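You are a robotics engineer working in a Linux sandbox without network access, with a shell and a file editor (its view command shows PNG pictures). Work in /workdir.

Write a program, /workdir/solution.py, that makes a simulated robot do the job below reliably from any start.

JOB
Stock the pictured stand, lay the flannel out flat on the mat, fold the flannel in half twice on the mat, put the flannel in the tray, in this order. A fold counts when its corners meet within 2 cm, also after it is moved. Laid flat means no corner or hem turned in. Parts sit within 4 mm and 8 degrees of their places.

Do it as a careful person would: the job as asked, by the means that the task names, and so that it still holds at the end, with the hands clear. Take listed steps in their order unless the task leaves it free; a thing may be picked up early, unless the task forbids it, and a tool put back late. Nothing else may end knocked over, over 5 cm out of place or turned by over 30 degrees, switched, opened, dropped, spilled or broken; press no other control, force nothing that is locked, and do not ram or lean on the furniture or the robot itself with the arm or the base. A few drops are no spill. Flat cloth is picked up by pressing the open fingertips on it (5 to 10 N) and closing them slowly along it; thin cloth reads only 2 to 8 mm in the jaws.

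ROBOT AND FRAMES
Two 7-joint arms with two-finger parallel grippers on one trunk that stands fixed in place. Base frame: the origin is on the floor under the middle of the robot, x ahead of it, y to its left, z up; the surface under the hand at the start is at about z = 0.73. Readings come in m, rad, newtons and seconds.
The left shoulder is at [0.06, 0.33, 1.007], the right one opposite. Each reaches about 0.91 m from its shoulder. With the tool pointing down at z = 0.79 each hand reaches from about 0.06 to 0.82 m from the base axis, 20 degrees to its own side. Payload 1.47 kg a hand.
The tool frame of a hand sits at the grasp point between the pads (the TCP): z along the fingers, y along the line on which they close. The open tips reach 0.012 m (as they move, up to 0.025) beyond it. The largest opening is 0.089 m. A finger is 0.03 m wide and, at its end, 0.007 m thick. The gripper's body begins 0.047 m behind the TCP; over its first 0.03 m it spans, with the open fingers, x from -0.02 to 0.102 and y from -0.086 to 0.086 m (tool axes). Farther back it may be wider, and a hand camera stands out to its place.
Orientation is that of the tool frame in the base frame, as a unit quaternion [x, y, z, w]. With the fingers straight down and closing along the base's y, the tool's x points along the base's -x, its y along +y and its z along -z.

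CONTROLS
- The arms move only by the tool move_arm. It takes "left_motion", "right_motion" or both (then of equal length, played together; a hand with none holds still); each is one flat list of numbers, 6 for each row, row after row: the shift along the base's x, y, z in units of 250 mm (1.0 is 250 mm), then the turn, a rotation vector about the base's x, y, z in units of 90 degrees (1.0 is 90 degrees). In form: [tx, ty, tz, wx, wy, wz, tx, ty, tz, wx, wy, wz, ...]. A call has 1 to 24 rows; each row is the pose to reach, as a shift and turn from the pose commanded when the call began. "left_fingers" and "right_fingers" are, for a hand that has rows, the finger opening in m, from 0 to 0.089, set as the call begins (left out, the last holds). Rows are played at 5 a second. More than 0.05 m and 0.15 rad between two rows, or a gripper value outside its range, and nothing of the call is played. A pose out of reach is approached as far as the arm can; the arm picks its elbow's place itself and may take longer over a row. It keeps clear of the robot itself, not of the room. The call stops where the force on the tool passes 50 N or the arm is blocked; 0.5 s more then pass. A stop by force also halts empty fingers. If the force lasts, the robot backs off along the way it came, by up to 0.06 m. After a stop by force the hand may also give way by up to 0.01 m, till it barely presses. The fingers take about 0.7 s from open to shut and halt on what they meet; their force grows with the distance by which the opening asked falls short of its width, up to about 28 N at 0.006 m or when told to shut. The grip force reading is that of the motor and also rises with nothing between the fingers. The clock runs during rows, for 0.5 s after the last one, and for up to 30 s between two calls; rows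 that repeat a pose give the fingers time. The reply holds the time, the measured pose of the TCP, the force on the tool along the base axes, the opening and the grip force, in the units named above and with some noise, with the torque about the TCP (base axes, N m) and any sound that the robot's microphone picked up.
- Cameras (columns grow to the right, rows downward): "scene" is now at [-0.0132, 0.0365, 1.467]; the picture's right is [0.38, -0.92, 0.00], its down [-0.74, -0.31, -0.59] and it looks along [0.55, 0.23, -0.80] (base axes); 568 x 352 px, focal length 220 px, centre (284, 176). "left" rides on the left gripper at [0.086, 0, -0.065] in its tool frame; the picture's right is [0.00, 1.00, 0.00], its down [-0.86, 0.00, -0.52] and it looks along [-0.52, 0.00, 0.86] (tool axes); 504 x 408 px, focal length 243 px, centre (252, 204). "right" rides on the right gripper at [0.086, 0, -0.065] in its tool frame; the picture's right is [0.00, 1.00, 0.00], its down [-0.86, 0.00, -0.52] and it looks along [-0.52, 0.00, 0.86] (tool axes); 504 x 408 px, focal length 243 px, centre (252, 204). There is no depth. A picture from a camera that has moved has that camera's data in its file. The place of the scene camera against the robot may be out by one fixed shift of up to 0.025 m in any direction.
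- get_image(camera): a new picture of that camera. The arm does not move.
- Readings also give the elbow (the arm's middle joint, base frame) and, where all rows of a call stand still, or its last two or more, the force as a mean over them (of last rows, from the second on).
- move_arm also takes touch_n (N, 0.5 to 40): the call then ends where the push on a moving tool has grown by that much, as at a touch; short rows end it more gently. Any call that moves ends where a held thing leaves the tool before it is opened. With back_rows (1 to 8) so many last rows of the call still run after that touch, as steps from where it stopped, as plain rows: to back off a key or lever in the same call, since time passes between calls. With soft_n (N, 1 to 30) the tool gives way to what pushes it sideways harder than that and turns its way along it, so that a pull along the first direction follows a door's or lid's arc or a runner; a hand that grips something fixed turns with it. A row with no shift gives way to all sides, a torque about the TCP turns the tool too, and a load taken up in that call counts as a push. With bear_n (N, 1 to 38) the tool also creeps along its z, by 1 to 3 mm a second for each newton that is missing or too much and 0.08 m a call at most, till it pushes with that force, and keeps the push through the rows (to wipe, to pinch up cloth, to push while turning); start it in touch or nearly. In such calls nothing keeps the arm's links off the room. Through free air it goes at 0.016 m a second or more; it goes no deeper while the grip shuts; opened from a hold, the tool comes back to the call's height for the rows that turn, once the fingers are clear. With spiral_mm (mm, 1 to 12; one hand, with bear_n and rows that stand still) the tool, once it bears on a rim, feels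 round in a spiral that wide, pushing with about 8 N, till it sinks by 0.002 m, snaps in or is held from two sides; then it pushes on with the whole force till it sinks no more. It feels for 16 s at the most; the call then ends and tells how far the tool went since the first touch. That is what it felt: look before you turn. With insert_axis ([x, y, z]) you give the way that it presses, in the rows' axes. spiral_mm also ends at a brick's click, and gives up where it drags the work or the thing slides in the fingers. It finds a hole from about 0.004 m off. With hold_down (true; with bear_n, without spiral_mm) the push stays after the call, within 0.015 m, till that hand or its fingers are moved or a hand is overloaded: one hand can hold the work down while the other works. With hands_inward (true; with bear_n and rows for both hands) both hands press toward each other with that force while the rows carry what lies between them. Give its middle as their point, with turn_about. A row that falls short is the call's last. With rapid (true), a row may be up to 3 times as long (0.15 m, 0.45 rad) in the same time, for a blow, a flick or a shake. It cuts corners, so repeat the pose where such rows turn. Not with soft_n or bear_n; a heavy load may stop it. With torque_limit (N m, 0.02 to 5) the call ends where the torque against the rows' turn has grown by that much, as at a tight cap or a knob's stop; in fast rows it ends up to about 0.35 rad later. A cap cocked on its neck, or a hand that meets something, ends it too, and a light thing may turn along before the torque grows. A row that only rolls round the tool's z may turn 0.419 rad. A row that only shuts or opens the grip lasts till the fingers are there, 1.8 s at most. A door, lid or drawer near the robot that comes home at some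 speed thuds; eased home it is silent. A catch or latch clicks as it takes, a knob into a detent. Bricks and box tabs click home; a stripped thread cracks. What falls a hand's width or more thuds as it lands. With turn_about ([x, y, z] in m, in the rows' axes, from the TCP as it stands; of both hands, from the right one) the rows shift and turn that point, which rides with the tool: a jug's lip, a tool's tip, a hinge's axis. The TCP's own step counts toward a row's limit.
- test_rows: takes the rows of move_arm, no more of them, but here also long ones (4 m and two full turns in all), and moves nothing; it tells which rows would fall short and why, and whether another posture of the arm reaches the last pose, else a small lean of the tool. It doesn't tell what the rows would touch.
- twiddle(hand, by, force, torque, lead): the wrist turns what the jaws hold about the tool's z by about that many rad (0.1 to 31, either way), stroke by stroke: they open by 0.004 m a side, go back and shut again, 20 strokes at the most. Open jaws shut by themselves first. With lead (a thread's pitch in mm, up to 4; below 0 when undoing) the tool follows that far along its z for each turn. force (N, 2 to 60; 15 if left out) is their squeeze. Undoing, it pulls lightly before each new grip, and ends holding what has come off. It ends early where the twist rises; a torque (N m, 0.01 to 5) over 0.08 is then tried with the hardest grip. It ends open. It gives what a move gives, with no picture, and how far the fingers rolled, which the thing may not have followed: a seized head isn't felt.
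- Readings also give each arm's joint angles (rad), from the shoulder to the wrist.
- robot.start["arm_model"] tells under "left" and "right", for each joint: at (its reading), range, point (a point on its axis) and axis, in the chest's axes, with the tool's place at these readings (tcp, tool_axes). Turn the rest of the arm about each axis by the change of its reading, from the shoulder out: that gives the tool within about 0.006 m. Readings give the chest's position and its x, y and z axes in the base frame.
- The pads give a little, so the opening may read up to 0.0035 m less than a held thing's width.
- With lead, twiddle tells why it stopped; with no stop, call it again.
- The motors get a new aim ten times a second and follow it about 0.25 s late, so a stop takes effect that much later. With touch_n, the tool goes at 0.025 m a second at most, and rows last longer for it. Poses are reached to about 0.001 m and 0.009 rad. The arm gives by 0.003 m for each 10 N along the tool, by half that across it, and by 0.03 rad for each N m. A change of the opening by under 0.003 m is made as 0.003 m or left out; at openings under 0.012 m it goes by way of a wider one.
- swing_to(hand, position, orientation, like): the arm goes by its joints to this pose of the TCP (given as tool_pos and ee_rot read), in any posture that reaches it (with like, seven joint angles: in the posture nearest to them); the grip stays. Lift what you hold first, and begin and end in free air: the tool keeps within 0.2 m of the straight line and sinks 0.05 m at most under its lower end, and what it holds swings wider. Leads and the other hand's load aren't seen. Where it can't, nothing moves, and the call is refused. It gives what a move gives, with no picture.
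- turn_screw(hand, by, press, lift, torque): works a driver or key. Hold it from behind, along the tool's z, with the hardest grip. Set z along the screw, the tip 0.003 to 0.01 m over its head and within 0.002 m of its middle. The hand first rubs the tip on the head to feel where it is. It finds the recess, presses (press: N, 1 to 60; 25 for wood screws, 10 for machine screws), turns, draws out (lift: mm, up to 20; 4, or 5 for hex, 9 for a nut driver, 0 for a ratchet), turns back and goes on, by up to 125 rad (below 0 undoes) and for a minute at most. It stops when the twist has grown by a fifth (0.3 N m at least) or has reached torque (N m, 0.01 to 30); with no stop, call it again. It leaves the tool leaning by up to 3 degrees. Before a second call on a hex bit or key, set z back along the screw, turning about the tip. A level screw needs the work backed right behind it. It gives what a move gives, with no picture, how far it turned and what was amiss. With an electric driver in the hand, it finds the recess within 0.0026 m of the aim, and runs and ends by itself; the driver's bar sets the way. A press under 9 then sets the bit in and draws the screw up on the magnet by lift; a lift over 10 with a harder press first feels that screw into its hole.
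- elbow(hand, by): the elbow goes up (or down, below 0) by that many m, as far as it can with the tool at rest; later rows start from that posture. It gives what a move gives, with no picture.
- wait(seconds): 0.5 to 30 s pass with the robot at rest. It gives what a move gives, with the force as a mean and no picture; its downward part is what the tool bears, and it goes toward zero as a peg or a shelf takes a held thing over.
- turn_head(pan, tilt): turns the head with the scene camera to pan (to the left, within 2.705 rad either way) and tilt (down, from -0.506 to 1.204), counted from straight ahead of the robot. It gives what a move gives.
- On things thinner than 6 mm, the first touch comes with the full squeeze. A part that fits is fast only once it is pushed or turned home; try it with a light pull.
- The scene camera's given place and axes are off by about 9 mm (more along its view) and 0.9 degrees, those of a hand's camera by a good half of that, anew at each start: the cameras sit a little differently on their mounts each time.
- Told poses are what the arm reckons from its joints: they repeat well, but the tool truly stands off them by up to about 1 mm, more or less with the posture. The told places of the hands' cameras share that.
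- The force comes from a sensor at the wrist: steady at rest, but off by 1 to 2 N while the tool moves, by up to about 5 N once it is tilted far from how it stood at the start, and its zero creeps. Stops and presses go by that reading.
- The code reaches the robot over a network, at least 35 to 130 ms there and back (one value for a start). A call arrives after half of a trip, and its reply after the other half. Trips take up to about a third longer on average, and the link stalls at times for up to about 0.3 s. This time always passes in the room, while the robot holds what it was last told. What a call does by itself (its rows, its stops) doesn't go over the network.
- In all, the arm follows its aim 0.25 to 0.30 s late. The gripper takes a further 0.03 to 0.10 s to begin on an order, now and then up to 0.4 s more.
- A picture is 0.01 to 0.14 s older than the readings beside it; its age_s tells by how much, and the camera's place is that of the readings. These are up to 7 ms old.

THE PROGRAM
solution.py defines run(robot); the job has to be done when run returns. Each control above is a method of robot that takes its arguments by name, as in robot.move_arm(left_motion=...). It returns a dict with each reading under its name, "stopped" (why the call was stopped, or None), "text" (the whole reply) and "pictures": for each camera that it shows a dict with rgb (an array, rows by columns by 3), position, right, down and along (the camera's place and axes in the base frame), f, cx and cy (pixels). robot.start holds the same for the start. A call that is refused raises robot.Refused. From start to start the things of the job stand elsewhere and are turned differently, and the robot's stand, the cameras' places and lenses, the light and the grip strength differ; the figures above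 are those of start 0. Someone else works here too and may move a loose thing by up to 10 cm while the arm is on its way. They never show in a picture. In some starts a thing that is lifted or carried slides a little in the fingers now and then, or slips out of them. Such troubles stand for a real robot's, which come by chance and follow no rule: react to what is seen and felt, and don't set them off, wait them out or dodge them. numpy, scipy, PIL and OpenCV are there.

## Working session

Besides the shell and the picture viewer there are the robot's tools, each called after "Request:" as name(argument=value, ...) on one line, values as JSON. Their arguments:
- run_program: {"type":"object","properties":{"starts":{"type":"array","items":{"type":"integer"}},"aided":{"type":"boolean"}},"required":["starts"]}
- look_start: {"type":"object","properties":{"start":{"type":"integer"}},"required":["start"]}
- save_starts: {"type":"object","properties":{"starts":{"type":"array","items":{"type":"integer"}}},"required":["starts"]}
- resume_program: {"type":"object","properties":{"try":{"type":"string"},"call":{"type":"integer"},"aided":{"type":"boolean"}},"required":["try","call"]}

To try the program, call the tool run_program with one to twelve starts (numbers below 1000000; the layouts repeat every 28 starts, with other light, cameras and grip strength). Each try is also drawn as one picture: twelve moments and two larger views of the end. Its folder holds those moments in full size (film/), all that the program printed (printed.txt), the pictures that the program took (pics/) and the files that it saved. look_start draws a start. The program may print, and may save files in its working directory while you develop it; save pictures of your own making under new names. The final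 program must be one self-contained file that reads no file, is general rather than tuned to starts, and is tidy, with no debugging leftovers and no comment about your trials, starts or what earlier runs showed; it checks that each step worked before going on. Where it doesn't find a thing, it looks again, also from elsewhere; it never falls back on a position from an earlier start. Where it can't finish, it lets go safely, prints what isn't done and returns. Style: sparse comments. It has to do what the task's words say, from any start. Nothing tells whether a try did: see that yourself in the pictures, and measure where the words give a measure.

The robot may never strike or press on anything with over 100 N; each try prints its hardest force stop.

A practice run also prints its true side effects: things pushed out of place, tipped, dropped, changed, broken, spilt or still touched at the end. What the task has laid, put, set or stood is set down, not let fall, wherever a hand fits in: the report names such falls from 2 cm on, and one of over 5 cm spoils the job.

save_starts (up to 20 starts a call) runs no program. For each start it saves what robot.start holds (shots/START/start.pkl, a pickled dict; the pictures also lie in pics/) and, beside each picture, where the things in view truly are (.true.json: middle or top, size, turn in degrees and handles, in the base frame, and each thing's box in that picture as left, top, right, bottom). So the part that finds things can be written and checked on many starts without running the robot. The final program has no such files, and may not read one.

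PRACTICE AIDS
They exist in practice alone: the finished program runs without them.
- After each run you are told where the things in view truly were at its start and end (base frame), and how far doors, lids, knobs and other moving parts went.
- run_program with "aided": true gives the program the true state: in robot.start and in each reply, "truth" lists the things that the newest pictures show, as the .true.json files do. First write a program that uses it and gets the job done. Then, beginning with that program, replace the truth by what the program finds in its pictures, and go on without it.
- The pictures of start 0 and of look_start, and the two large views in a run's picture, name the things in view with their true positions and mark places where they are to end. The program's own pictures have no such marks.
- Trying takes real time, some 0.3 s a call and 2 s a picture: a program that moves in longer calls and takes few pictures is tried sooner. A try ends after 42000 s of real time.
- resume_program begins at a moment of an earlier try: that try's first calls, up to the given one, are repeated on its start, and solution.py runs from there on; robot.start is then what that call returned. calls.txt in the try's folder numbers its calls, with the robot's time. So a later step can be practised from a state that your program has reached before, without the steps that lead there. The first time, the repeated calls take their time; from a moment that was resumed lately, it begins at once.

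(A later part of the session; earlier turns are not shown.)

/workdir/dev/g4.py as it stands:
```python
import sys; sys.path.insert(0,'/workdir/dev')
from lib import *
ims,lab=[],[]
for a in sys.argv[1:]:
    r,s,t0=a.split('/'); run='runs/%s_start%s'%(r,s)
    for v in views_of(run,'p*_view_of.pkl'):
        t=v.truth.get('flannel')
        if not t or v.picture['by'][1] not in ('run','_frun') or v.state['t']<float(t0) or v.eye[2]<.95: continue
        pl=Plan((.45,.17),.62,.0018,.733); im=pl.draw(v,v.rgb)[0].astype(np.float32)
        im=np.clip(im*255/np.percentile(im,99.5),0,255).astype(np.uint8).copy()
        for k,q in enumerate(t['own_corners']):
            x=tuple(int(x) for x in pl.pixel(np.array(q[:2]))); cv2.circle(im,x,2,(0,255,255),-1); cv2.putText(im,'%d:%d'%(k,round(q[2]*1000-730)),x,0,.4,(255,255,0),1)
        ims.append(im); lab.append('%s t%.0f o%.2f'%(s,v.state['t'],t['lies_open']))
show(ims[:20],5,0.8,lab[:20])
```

```bash
cd /workdir; python3 dev/g4.py 083/610/820
```

```text
(no output)
```

```bash
cd /workdir; ls; wc -l src/*; ls runs | tail -15
```

```text
dev
pics
runs
shots
solution.py
src
start0
view
   289 src/10_core.py
   127 src/20_view.py
   352 src/25_shape.py
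   143 src/28_bench.py
   441 src/30_stand.py
   174 src/40_outline.py
   125 src/45_room.py
   631 src/50_cloth.py
    22 src/90_main.py
  2304 total
081_start584
081_start586
082_start581
083_start589
083_start590
083_start592
083_start593
083_start597
083_start599
083_start601
083_start603
083_start607
083_start610
083_start613
083_start615
```

View /workdir/view/a.png

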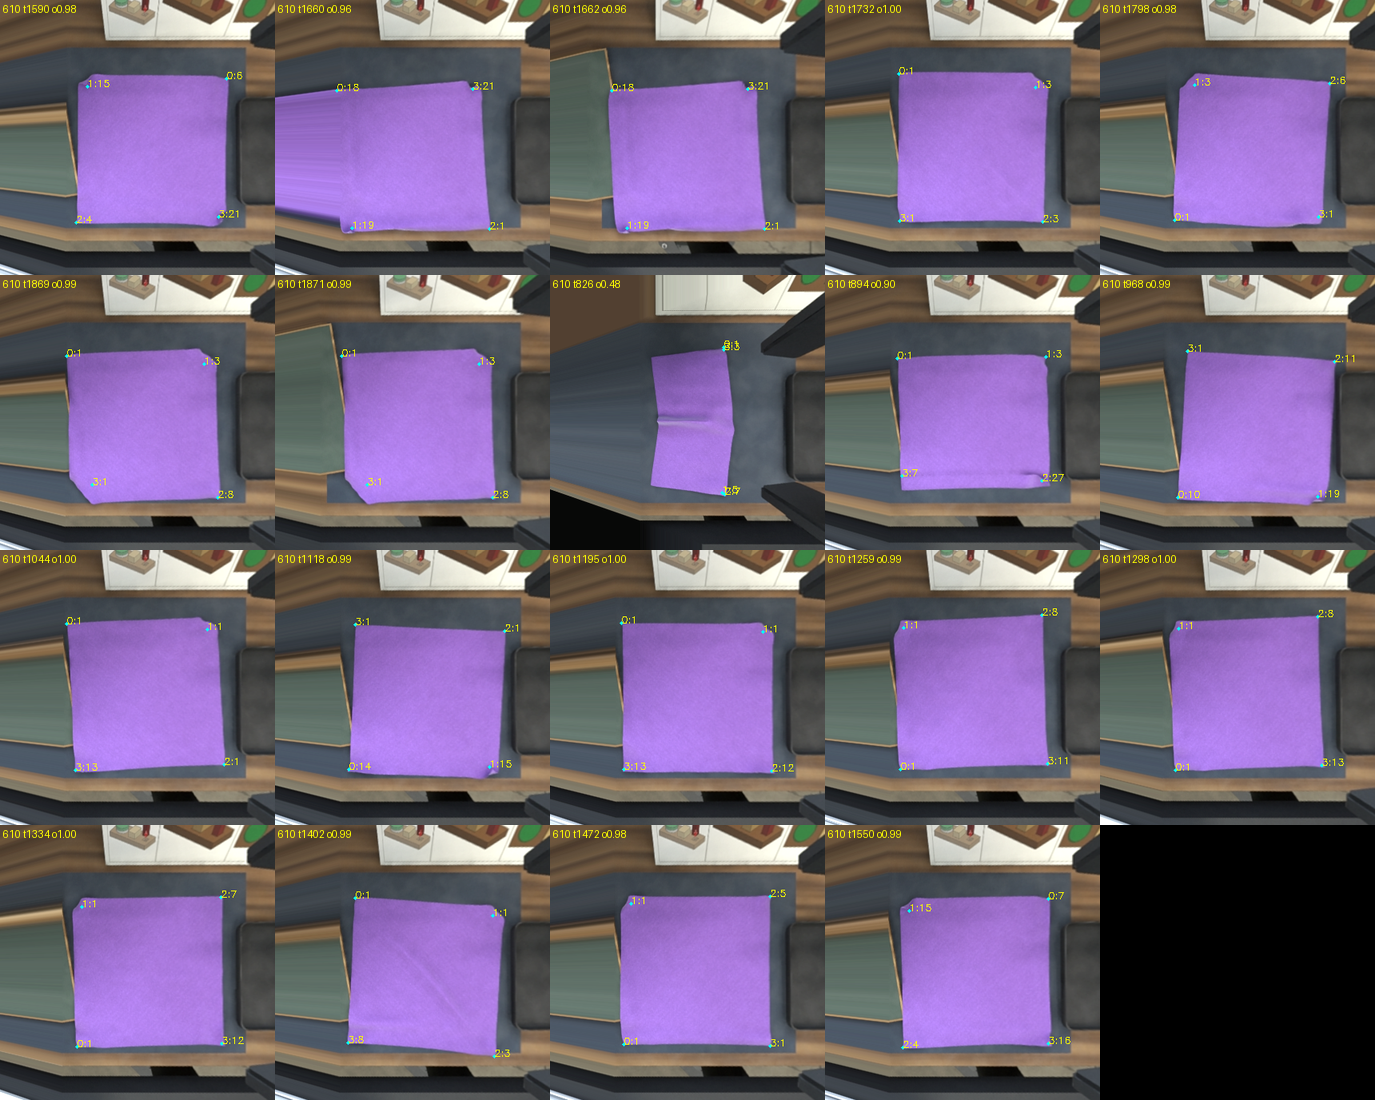

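```bash
cd /workdir; cat src/50_cloth.py
```

```text
# ---------------------------------------------------------------- handling the flannel

# depth: how far in from a hem or crease the cloth is held. overlap: how far in from its side. gap, gathered: the openings
# between which the pressed fingers gather a ridge. drift: how far the hand moves inward meanwhile, so that the outer finger
# sweeps an edge up. tilt: sets both fingertips down. press: the push. rise: how far the hand lifts off before it shuts.
# top: the cloth's height. least: what the shut jaws read with all layers in them. hang: how far the cloth hangs from them.
# sweep: how far it is stroked flat when let go.
Bite = namedtuple("Bite", "depth overlap gap gathered drift tilt press rise top least hang sweep")
HEM = Bite(0.034, 0.012, 0.044, 0.012, 0.016, 0.02, 6, 0, 0.002, 0.0015, 0.301, 0.06)
TOP_LAYER = HEM._replace(gap=0.04, drift=0, tilt=0, press=5, top=0.004)
SHEET = Bite(0.018, 0.012, 0.048, 0.022, 0, 0, 6, 0.006, 0.002, 0.0018, 0.1495, 0)
CREASE = Bite(0.018, 0.01, 0.052, 0.026, 0, 0, 8, 0.0075, 0.004, 0.003, 0.1495, 0)
LAYERS = Bite(0.026, 0.017, 0.05, 0.01, 0, 0, 0, 0, 0.004, 0.00415, 0.1415, 0)
PACKET = Bite(0.036, 0.012, 0.048, 0.012, 0.018, 0.04, 7, 0, 0.007, 0.003, 0.1495, 0)
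FORWARD, RIGHTWARD = vec(1, 0), vec(0, -1)
LEANS = sorted(grid(np.linspace(-0.7, 0.7, 15), np.linspace(-0.4, 0.4, 9)), key=lambda lean: lean ** 2 @ [1, 3])
Stop = namedtuple("Stop", "place height yaw")
Spot = namedtuple("Spot", "middle way run_up")
Step = namedtuple("Step", "do worked repeatable height top name")


class Pinch(namedtuple("Pinch", "hand mark offset inset yaw inward bite cost")):
    """A pinch beside a mark, which is a point of the flannel's outline."""

    @staticmethod
    def across(hand, mark, along, inward, bite, turn, inset=0.0):
        offset = inward * (bite.depth - bite.gap / 2) * (bite.drift > 0) + along * (bite.overlap + inset)
        yaw = wrap(angle_of(along) + turn, azimuth(hand, mark + offset) - PI)
        return Pinch(hand, mark, offset, inset, yaw, inward, bite, min(1.0, 3 * abs(turn)) + 20 * inset)

    @property
    def held(self):
        return self.mark + self.offset + self.inward * self.bite.drift

    def with_bite(self, **changes):
        return self._replace(bite=self.bite._replace(**changes))

    def pose(self, z):
        return Pose.by_point(vec(self.mark + self.offset, z), self.yaw, self.inward * self.bite.tilt)


def abreast(middle, facing, span):
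    """The places of the two hands side by side."""
    return {hand: middle + side * span / 2 * left_of(heading(facing)) for hand, side in zip(HANDS, (1, -1))}


def trailing(length, run_up, floor=0.0):
    """How far short of their last place, and how high, the hands pass as they lay down cloth that hangs by length.
    The lower hem touches down at a glancing angle, so that it is dragged out straight and not turned under."""
    room = min(1.0, run_up / 0.08)
    return [(length + run_up, length + 0.04), (length + run_up, length + 0.006 * room), (length - 0.025, length - 0.011 - 0.008 * room),
            (0.03, floor + 0.035), (0.012, floor + 0.016), (0, floor + 0.008)]


class Hands:
    """Pinches, carries and lets go of cloth."""

    def __init__(self, bench):
        self.bench, self.rig = bench, bench.rig
        self.holding, self.missed, self.touched, self.leeway = {}, [], False, 0.0

    # ---- planning

    def lack(self, hand, pose, gap):
        """By how much reach and room fall short at a pose, in m."""
        elbow_room = norm((pose.point([0, 0, -0.25]) - SHOULDER[hand])[:2]) - 0.225
        slacks = [reach_slack(hand, pose) - 0.012, elbow_room, 0.08 * (wrist_slack(hand, pose) - 0.28),
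                  3 * self.bench.hand_room(pose, gap, 0, floor=TABLE - 0.005)]
        return -sum(min(0, slack) for slack in slacks)

    def strain(self, pinch):
        """How awkward a pinch is: more so over the board's edge or where one has missed, impossible over the tray's rim."""
        pose, partner = pinch.pose(self.bench.support(pinch.held) + 0.005), other_hand(pinch.hand)
        swept = pose.point(grid((-0.017, 0, 0.017), np.linspace(-1, 1, 9) * (pinch.bite.gap / 2 + 0.009), [tip_reach(0)]))
        tray, board, lack = self.bench[TRAY].inset(swept), self.bench[BOARD].inset(swept), self.lack(pinch.hand, pose, pinch.bite.gap)
        if lack > 0.008 or tray.min() < 0.004 and tray.max() > 0 or partner in self.holding and apart(pose, self.rig.aim[partner]) < 0.008:
            return np.inf
        misses = sum(norm(pinch.held - other.held) < 0.03 and abs(wrap(pinch.yaw - other.yaw, 0, PI)) < 0.3 for other in self.missed)
        return pinch.cost + 0.6 * misses + 100 * lack + 2 * (board.min() < 0 < board.max())

    def posture(self, hand, stop, way):
        """The most upright pose for a stop, leaning along the way rather than aside, with its cost."""
        best = (np.inf, None)
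        for ahead, aside in LEANS:
            cost = ahead ** 2 + 3 * aside ** 2
            if cost > best[0]:
                break
            height = TABLE + stop.height + 0.017 * (abs(ahead) + abs(aside))
            pose = Pose.by_point(vec(stop.place, height), stop.yaw, ahead * way + aside * left_of(way))
            best = min(best, (cost + 200 * self.lack(hand, pose, 0.028), pose), key=lambda option: option[0])
        crossed = max(0, -stop.place[1] * np.sign(SHOULDER[hand][1]) - 0.3)
        return best[0] + 8 * crossed, best[1]

    def routes(self, stops, way):
        """The hands' poses for their stops, and how awkward they are at the worst."""
        postures = {hand: [self.posture(hand, stop, way) for stop in stops[hand]] for hand in stops}
        routes = {hand: [pose for _, pose in postures[hand]] for hand in stops}
        crowding = max(max(0, 0.012 - apart(a, b)) for a, b in zip(*routes.values())) if len(routes) > 1 else 0
        return routes, sum(max(cost for cost, _ in postures[hand]) for hand in stops) + 1000 * crowding

    def best_pair(self, options, stops_of, way, limit):
        """The easiest pair of pinches, of each hand's options, with which the stops can be reached; with its cost."""
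        rated = [[(self.strain(pinch), pinch) for pinch in options[hand]] for hand in HANDS]
        best = (limit, None)
        for (first, left), (second, right) in sorted(itertools.product(*rated), key=lambda pair: pair[0][0] + pair[1][0])[:12]:
            if first + second >= best[0]:
                break
            pair = {"left": left, "right": right}
            best = min(best, (first + second + self.routes(stops_of(pair), way)[1], pair), key=lambda option: option[0])
        return best

    # ---- handling

    def holds(self):
        """Whether each hand that had cloth still has it."""
        kept = {hand: pinch for hand, pinch in self.holding.items() if self.rig.gap(hand) > 0.001}
        whole, self.holding = len(kept) == len(self.holding), kept
        return whole

    def tips(self, hand):
        return self.rig.pose(hand).point([0, 0, tip_reach(0)])

    def hover(self, pinch):
        arrived = self.bench.travel(pinch.hand, pinch.pose(self.bench.support(pinch.held) + 0.06), fingers=pinch.bite.gap)
        if arrived:
            self.rig.raise_elbow(pinch.hand)
        else:
            self.missed.append(pinch)
        return arrived

    def press(self, pinches):
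        """Sets the open fingertips on the cloth. Returns whether they bear on it."""
        rig, force, self.touched = self.rig, max(pinch.bite.press for pinch in pinches), True
        rig.move({pinch.hand: [pinch.pose(self.bench.support(pinch.held) + pinch.bite.top + 0.003)] for pinch in pinches}, step=0.012, rest=1)
        return self.bear([pinch.hand for pinch in pinches], force)

    def bear(self, hands, force):
        return any(self.rig.stay(hands, 7, bear_n=force) and all(self.rig.force(hand)[2] > 0.4 * force for hand in hands) for _ in range(3))

    def tilt_down(self, pinch):
        """Tilts a hand that presses on a heap of cloth till its outer finger touches the ground beside it."""
        rig, hand, gap = self.rig, pinch.hand, pinch.bite.gap
        for _ in range(2):
            ends = rig.pose(hand).point(grid([0], (-gap / 2 - 0.003, gap / 2 + 0.003), [tip_reach(gap)]))
            aloft = ends[:, 2].min() - self.bench.support(pinch.held)
            dbg("  aloft", hand, round(aloft * 1000, 1))
            if aloft > 0.001:
                pinch = pinch.with_bite(tilt=pinch.bite.tilt + min(0.15, (aloft + 0.0005) / (gap + 0.006)))
                rig.go(hand, pinch.pose(self.tips(hand)[2]), rest=1)
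                self.bear([hand], pinch.bite.press)
            else:
                break

    def close(self, pinches, bearing):
        """Closes the pressed fingers step by step and lifts a little. Returns whether each hand has caught cloth."""
        rig, bite, hands = self.rig, pinches[0].bite, [pinch.hand for pinch in pinches]
        steps = max(1, round((bite.gap - bite.gathered) / 0.008))
        for opening in np.linspace(bite.gap, bite.gathered, steps + 1)[1:]:
            if bearing:
                rig.move({pinch.hand: [rig.aim[pinch.hand].moved(vec(pinch.inward * bite.drift / steps, 0))] for pinch in pinches},
                         fingers=opening, bear_n=bite.press)
                bearing = not rig.now["stopped"]
        if bearing:
            if bite.rise:
                rig.move({hand: [rig.aim[hand].moved(bite.rise * UP)] for hand in hands}, rest=1)
            rig.stay(hands, 1, fingers=0)
            dbg("  shut", [rig.gap(hand) for hand in hands])
            dbg_look(self, "shut", hands)
        rig.move({pinch.hand: [Pose.by_point(self.tips(pinch.hand) + 0.02 * UP, pinch.yaw)] for pinch in pinches}, step=0.008, rest=1)
        dbg("pinch", bearing, hands, [rig.gap(hand) for hand in hands])
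        self.holding.update((pinch.hand, pinch) for pinch in pinches if bearing and HEM.least <= rig.gap(pinch.hand) < 0.016)
        empty = [pinch for pinch in pinches if pinch.hand not in self.holding]
        self.missed += empty
        if empty:
            rig.stay([pinch.hand for pinch in empty], 3, fingers=bite.gap)
        return not empty

    def full(self):
        """Whether each hand has a full ridge of cloth; one that jams the jaws loses its inner layers."""
        return all(pinch.bite.least < self.rig.gap(hand) < 0.0095 for hand, pinch in self.holding.items())

    def take_tip(self, pinch):
        """Goes over a tip of the flannel, follows it if it has shifted and pinches it. Returns whether the hand holds it."""
        for _ in range(4):
            if self.strain(pinch) == np.inf or not self.hover(pinch):
                break
            into = unit(pinch.held - pinch.mark)
            near = Outline(self.rig.look(pinch.hand), pinch.mark, 0.24, self.bench.support(pinch.held) - TABLE + pinch.bite.top)
            tip = near.tip_near(pinch.mark, into)
            dbg("near", pinch.hand, None if tip is None else (tip - pinch.mark) * 1000, corner_truth(pinch.mark if tip is None else tip))
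            if tip is not None and self.strain(pinch._replace(mark=tip)) < np.inf:
                pinch = pinch._replace(mark=tip)
            if near.covers(pinch.mark + pinch.offset):
                bearing = self.press([pinch])
                if bearing and pinch.bite.drift and not near.covers(pinch.mark + pinch.offset - pinch.inward * pinch.bite.gap / 2):
                    self.tilt_down(pinch)
                if self.close([pinch], bearing):
                    return True
                pinch = pinch._replace(offset=pinch.offset + 0.007 * into)
            elif near.found:
                pinch = pinch._replace(mark=near.outermost(pinch.mark, -into))
            else:
                break
        self.missed.append(pinch)
        return False

    def take_together(self, pinches):
        """Pinches with the hovering hands at once. Returns whether each holds the cloth well."""
        return self.close(pinches, self.press(pinches)) and self.full()

    def take_layers(self, crease, hems):
        """Pinches two layers at their open hems. Lifting their crease raises a ridge in both; nearly shut fingers run down it
        to the hems and sink, which nests the outer layer on the inner one."""
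        rig, hand, along, span = self.rig, hems.hand, unit(hems.held - crease.held), norm(hems.held - crease.held)

        def astride(distance, height, lean):
            return Pose.by_point(vec(crease.held + distance * along, TABLE + height), hems.yaw, -lean * along)

        def raised(height, lean=0.0):
            return Pose.by_point(vec(crease.held, TABLE + height), crease.yaw, lean * along)

        rig.go(hand, astride(0.08, 0.112, 0.5), fingers=hems.bite.gap)
        rig.go(crease.hand, raised(0.085, 0.15), step=0.008, rest=1)
        rig.go(hand, astride(0.056, 0.082, 0.5), astride(0.048, 0.059, 0.5), step=0.01, rest=1)
        rig.stay(hand, 3, fingers=hems.bite.gathered)
        for low, high, step in ((0.039, 0.085, 0.008), (0.016, 0.062, 0.005)):
            rig.move({hand: [astride(span - 0.015, low, 0.33)], crease.hand: [raised(high)]}, step=step, rest=2)
        rig.stay(hand, 1, fingers=0)
        dbg_look(self, "shut", [hand])
        dbg("pinch", True, [hand], [rig.gap(hand)])
        self.holding[hand] = hems
        return self.holds() and self.full()

    def poise(self, pair, outline):
        """Brings both hands over their pinches. Returns whether the flannel still lies there as outlined."""
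        self.bench.park("left")
        return self.hover(pair["right"]) and self.hover(pair["left"]) and outline.unmoved([self.rig.look(hand) for hand in HANDS])

    def take_both(self, pair):
        """Pinches with both poised hands. Returns whether both hold the cloth well."""
        if pair["left"].bite is not CREASE:
            return self.take_together(list(pair.values()))
        self.touched = self.take_together([pair["left"]])
        slim = self.rig.gap("left") < 0.00405 + self.leeway / 3  # the layers of a thicker ridge would not meet
        return self.touched and slim and self.take_layers(pair["left"], pair["right"])

    def carry(self, stops, way, step, rest=0, **options):
        """Takes the held cloth through stops. Returns whether all went well."""
        done = self.rig.move(self.routes(stops, way)[0], step=step, rest=rest, **options)
        if not done and self.rig.bumped():
            self.bench.bumps += 1
        return self.holds() and (done or "touch_n" in options)

    def near_tray(self, places):
        return self.bench[TRAY].inset(np.array(places)).max() > -0.07

    def drag(self, hand, stop, way):
        """Draws held cloth along the table, or well above the tray's rim where that is near."""
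        start = stop._replace(place=self.tips(hand)[:2], yaw=self.rig.aim[hand].yaw)
        stops = [end._replace(height=0.06) for end in (start, stop)] if self.near_tray([start.place, stop.place]) else [stop]
        return self.carry({hand: stops}, way, 0.018, rest=1)
< truncated lines 263-394 >
...f joins(ends, *tips):
            return all(any(norm(tip.p - end) < 0.075 for end in ends) for tip in tips)

        def unfolds(a, b):
            return any(side @ left_of(unit(a.p - b.p)) > 0.75 for side in self.open_sides[:1])

        # Taking the edge just laid again only helps a flannel that is nearly open and was held cleanly. An open one gains by
        # being turned over, as it is when the right hand comes first; a curled corner that is left alone then faces the mat.
        again = 3 + self.repeats if self.snagged or self.repeats else np.interp(outline.area / SIDE ** 2, (0.84, 0.88, 0.94, 0.97), (3, -1, -1, 2.5))
        hems = sorted(((cost + again * joins(self.laid_edge, a, b) - 3 * unfolds(a, b), a, b) for cost, a, b in outline.hems()),
                      key=lambda hem: hem[0])
        best = (hems[0][0] + 4 if hems else 0, None, False)
        for (cost, a, b), (first, second) in itertools.product(hems, (HANDS, HANDS[::-1])):
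            turn = abs(wrap(angle_of(spot.way) - PI / 2 - angle_of(a.p - b.p if first == "left" else b.p - a.p)))
            cost += 0.3 * turn - 1.5 * (first == "right" and bool(self.curled) and not (joins(self.curled, a) or joins(self.curled, b)))
            if cost < best[0] and turn < 1.9:
                options = {first: list(self.pinches(first, a, 1)), second: list(self.pinches(second, b, -1))}
                strain, pair = self.best_pair(options, stops_of, -spot.way, best[0] - cost)
                if pair:
                    best = (cost + strain, [pair[first], pair[second]][::1 if a.angle < b.angle else -1], joins(self.laid_edge, a, b))
        dbg("choose %.2f" % best[0], best[1] and [(p.hand, p.mark, round(p.yaw, 2), p.bite.drift > 0, corner_truth(p.mark)) for p in best[1]])
        self.repeats = (self.repeats + 1) * best[2]
        return best[1]

    def take_hem(self, first, second):
        """Pinches one tip, draws it aside if the other hand needs the room, and pinches the other."""
        self.bench.park(second.hand)
        if not self.take_tip(first):
            return False
        away = unit(first.mark - second.mark)
        for shift in np.arange(0, 0.13, 0.02):
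            stop = Stop(self.holding[first.hand].held + away * shift, 0.02 + 0.012 * (shift > 0), first.yaw)
            pose = self.posture(first.hand, stop, away)[1]
            if min(apart(pose, second.pose(TABLE + up)) for up in (0, 0.06)) > 0.025:
                break
        if shift > 0 and not self.drag(first.hand, stop, away):
            return False
        return self.take_tip(second) and len(self.holding) == 2

    def lay(self, pair, spot):
        """Lifts the held hem, draws it taut and lays the flannel on the spot."""
        way, widest = -spot.way, SIDE + 0.008 - sum(HEM.overlap + pinch.inset for pinch in pair.values())
        span = min(norm(self.tips("left") - self.tips("right")), widest - 0.015)
        while span < 0.25 and self.routes(self.lifting(pair, spot, span), way)[1] > 2:
            span += 0.02
        if not self.carry(self.lifting(pair, spot, span), way, 0.035, rest=2):
            return
        if not self.carry({hand: stops[:1] for hand, stops in self.laying(pair, spot, widest).items()}, way, 0.003, touch_n=4):
            return
        dbg("stretched", span, norm(self.tips("left") - self.tips("right")), self.rig.gap("left"), self.rig.gap("right"))
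        laying = self.laying(pair, spot, norm(self.tips("left") - self.tips("right")) - 0.005)
        self.snagged = self.doubled or max(self.rig.gap(hand) for hand in HANDS) > 0.0034
        if not self.carry({hand: stops[:3] for hand, stops in laying.items()}, way, 0.025, rest=3):
            return
        dbg_look(self, "hang")
        self.open_sides = self.open_sides[1:]
        if self.carry({hand: stops[3:] for hand, stops in laying.items()}, way, 0.026, rest=2):
            self.place, self.laid_edge, self.missed = spot.middle, [self.tips(hand)[:2] + 0.02 * spot.way for hand in HANDS], []
            self.release(spot.way, HEM.sweep)

    def draw(self, outline):
        """Draws a tip of the flannel out, and toward the place where both hands reach well."""
        shift, mat, options = (self.HANDY + self.bench[MAT].p[:2]) / 2 - outline.middle, self.bench[MAT].p[:2], []
        for tip, hand, side in itertools.product(outline.tips, HANDS, (1, -1)):
            outward = unit(tip.p - outline.middle)
            goal = np.clip(tip.p + shift + 0.05 * outward, mat - 0.17, mat + 0.17)
            for pinch in self.pinches(hand, tip, side):
                stop = Stop(goal, 0.03, wrap(pinch.yaw, azimuth(hand, goal) - PI))
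                if abs(stop.yaw - pinch.yaw) < 1:
                    options.append((self.strain(pinch) + tip.angle - 15 * outward @ (goal - tip.p), pinch, stop))
        options = [(cost + self.posture(pinch.hand, stop, pinch.inward)[0], pinch, stop)
                   for cost, pinch, stop in sorted(options, key=lambda option: option[0])[:12] if cost < np.inf]
        if not options:
            raise Trouble("the flannel lies where no hand can pinch it")
        _, pinch, stop = min(options, key=lambda option: option[0])
        dbg("draw", pinch.hand, pinch.mark, stop.place, corner_truth(pinch.mark))
        self.bench.park(other_hand(pinch.hand))
        if self.take_tip(pinch) and self.drag(pinch.hand, stop, pinch.inward):
            self.place = (outline.middle + stop.place) / 2

    def spread(self, outline):
        """One step toward a flat flannel: a hem is taken and laid afresh or, if none can be, a tip is drawn out."""
        self.doubled = bool(self.laid_edge) and outline.area < 0.62 * SIDE ** 2 and self.passes % 3 < 2
        spot = self.spot(PI, SIDE, SIDE, 0.08)
        dbg("spot", spot.middle - self.bench[MAT].p[:2], spot, self.doubled)
        pinches = self.choose(outline, spot)
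        if pinches is None:
            self.draw(outline)
        elif self.take_hem(*pinches):
            self.lay({pinch.hand: pinch for pinch in pinches}, spot)
        self.passes, self.curled = self.passes + 1, []
        return True

    def is_flat(self, outline):
        """Whether it lies open and square on the mat, with its far corners, which end up on the outside of the packet, not curled up."""
        slack = 0.0007 * max(0, self.passes - 4)
        dbg("flat %.1f %.1f" % (1000 * outline.unevenness(), 1000 * outline.shear()), (1000 * outline.bluntness()).round())
        if outline.unevenness() > 0.012 + 1.2 * slack or outline.bluntness().max() > 0.0105 + 0.3 * slack or outline.shear() > 0.009 + slack:
            return False
        if self.bench[MAT].inset(outline.corners).min() < -0.012:
            return False
        for corner, yaw, limit in zip(outline.corners[2:], (-1.0, 1.0 - 2 * PI), (0.008, 0.0075)):
            height = outline.curl(corner, self.bench.view_of("left", corner, 0.13, yaw, 1.0))
            dbg("curl %.1f" % (1000 * height), corner_truth(corner))
            if height > limit + max(slack, 0.0012 * self.doubts):
                self.curled, self.doubts = [corner], self.doubts + 1
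                return False
        return True

    # ---- folding and stowing

    def moving(self, pair, spot):
        """The stops that lift the flannel by a crease till it hangs, and trail it down on a spot."""
        left, right = (pair[hand].held for hand in HANDS)
        turn, span, stops = wrap(angle_of(spot.way) - PI / 2 - angle_of(left - right)), 0.99 * norm(left - right), {}
        aside = left_of(spot.way) * (sum(pinch.offset for pinch in pair.values()) @ turned(-turn).apply(vec(left_of(spot.way), 0))[:2]) / 2
        floor = self.bench.support(spot.middle) - TABLE + pair["left"].bite.top / 2
        for hand, pinch in pair.items():
            length = pinch.bite.hang
            end = spot.middle + spot.way * (length - SIDE / 4) + aside
            path = [(end - spot.way * short, up, turn) for short, up in trailing(length, spot.run_up, floor)]
            shares = np.arange(0, 1, 0.55 / max(abs(turn), 0.55))
            path = [((1 - share) * (left + right) / 2 + share * path[0][0], path[0][1], share * turn) for share in shares] + path
            stops[hand] = [Stop(abreast(place, angle_of(left - right) - PI / 2 + twist, span)[hand], up, pinch.yaw + twist) for place, up, twist in path]
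        return stops

    @staticmethod
    def at_ends(marks, bites):
        """Each hand's ways of pinching its end of the line between two marks; on a short line the cameras must face outward."""
        along = unit(marks[1] - marks[0])
        ways = grid((0, PI), (0, 0.017, 0.034, 0.05)) if bites[0] is SHEET else grid((0, 0.15, 0.3), [0])
        return {hand: [Pinch.across(hand, mark, side * along, left_of(along), bite, turn, inset) for turn, inset in ways]
                for hand, mark, bite, side in zip(HANDS, marks, bites, (1, -1))}

    def take_up(self, outline, marks, bites, spot):
        """Lifts the flannel by the line between two marks and brings it to where it starts to trail. Returns whether it did."""
        pair = self.best_pair(self.at_ends(marks, bites), lambda pair: self.moving(pair, spot), spot.way, 8)[1]
        dbg("plan", spot, pair and [(p.mark, round(p.yaw, 2)) for p in pair.values()])
        if not (pair and self.poise(pair, outline) and self.take_both(pair)):
            return False
        self.place = spot.middle
        return self.carry({hand: stops[:-5] for hand, stops in self.moving(pair, spot).items()}, spot.way, 0.022, rest=1)

    def lay_down(self, spot):
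        """Trails the hanging flannel onto a spot. Returns whether both hands brought it there."""
        dbg_look(self, "high")
        stops = self.moving(self.holding, spot)
        if not (self.carry({hand: stops[hand][-6:-4] for hand in HANDS}, spot.way, 0.02, rest=2)
                and self.carry({hand: stops[hand][-4:] for hand in HANDS}, spot.way, 0.024, rest=1)):
            return False
        dbg_look(self, "down")
        self.place, self.laid_edge = spot.middle, [self.tips(hand)[:2] + 0.02 * spot.way for hand in HANDS]
        self.release(spot.way)
        return True

    def first_fold(self, outline):
        """Lifts the flannel by its middle so that its halves hang together, turns it and lays it down as a strip with the crease
        on the left and the near half, whose corners were pinched last, underneath."""
        spot = self.spot(PI / 2, SIDE / 2, SIDE, 0.11)
        return self.take_up(outline, outline.midline(3), (SHEET, SHEET), spot) and self.lay_down(spot)

    def second_fold(self, outline):
        """Folds the strip in the same way, to a packet with the new crease toward the robot."""
        spot, layers = self.spot(PI + 0.08, SIDE / 2, SIDE / 2, 0.11), LAYERS._replace(least=max(0.0032, LAYERS.least - self.leeway / 6))
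        return self.take_up(outline, outline.midline(3), (CREASE, layers), spot) and self.lay_down(spot)

    def stow(self, outline):
        """Carries the packet by its crease and draws it into the tray over the far rim."""
        def spot_in(tray):
            way = -heading(tray_heading(tray))
            return Spot(tray.p[:2] - 0.006 * way, way, 0.08)

        tray, depth = Clearer(self.bench).find_tray(), PACKET.depth + (0, -0.003, 0.003, -0.006, 0.006)[self.stalls]
        bite = PACKET._replace(depth=depth, gap=depth + PACKET.gathered, drift=depth / 2, hang=(SIDE - depth) / 2)
        if not self.take_up(outline, outline.crease_ends(), (bite, bite), spot_in(tray)):
            return False
        seen = find_level(TRAY, [self.rig.look(hand) for hand in HANDS], tray.p, np.arange(0, PI / 2, 0.04))
        dbg("tray from above", seen.score, against_truth(seen))
        if seen.score > 0.3 and 0.008 < norm(seen.p - tray.p) < 0.13:
            tray = self.bench.note(seen)
        return self.lay_down(spot_in(tray))

    def is_strip(self, outline):
        return outline.is_folded(SIDE / 2, SIDE + 0.003, self.leeway)

    def is_packet(self, outline):
        if not outline.is_folded(SIDE / 2, SIDE / 2, self.leeway + 0.0005):
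            return False
        self.bench.park("left")
        stagger = outline.stagger(self.bench.view_of("right", outline.box[2], 0.13, -4.4, 0.9))
        dbg("stagger %.1f" % (1000 * stagger))
        return stagger < 0.0193 + self.leeway

    def in_tray(self, outline):
        return self.bench[TRAY].inset(outline.points).min() > 0.003

    def is_stowed(self, outline):
        """Whether it lies inside the tray's rim with its corners still together."""
        tray, leeway = fit(self.bench[TRAY], [outline.view], (8, 6, 4, 3, 2), LEVEL), min(3 * self.leeway - 0.001, self.leeway + 0.005)
        dbg("tray at last", tray.score, against_truth(tray), tray.inset(outline.points).min())
        dbg("blunt %.1f" % (1000 * outline.bluntness().max()))
        self.bench.note(tray if tray.score > 0.3 else Clearer(self.bench).find_tray())
        return self.in_tray(outline) and outline.is_folded(SIDE / 2, SIDE / 2, leeway) and outline.bluntness().max() < 0.01 + leeway

    def run(self):
        """Does one step at a time and looks. A step that fails is repeated if it can be; else the flannel is laid out afresh."""
        def untouched_sheet(outline):
            return not self.touched and outline.unevenness() < 0.016

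        def untouched_strip(outline):
            return not self.touched and outline.is_folded(SIDE / 2, SIDE, self.leeway + 0.004)

        def stray_packet(outline):
            return not self.in_tray(outline) and outline.is_folded(SIDE / 2, SIDE / 2, self.leeway + 0.005)

        steps = [Step(self.spread, self.is_flat, None, 0.42, HEM.top, "lay the flannel out flat"),
                 Step(self.first_fold, self.is_strip, untouched_sheet, 0.35, CREASE.top, "fold the flannel once"),
                 Step(self.second_fold, self.is_packet, untouched_strip, 0.28, PACKET.top, "fold the flannel again"),
                 Step(self.stow, self.is_stowed, stray_packet, 0.3, PACKET.top, "put the flannel in the tray")]
        self.bench.lowest = TABLE + 0.13
        Clearer(self.bench).run()
        done, outline = 0, self.look()
        for count in range(self.MOST_STEPS):
            step, self.touched, self.leeway = steps[done], False, 0.0003 * max(0, count - 32)
            finished = step.do(outline)
            self.let_go()
            outline = self.look(step.height, step.top)
            if finished and step.worked(outline):
                done, self.stalls = done + 1, 0
            elif done and self.stalls < 4 and step.repeatable(outline):
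                self.stalls += 1
            elif done:
                done, self.stalls, self.passes = 0, 0, 0
                self.open_sides = [RIGHTWARD] if outline.size[1] > 0.3 else [FORWARD, RIGHTWARD]
            dbg("STEP", step.name, "->", done, "t=%.0f" % self.rig.now["t"])
            if done == len(steps):
                return
        raise Trouble("it could not " + steps[done].name)
```

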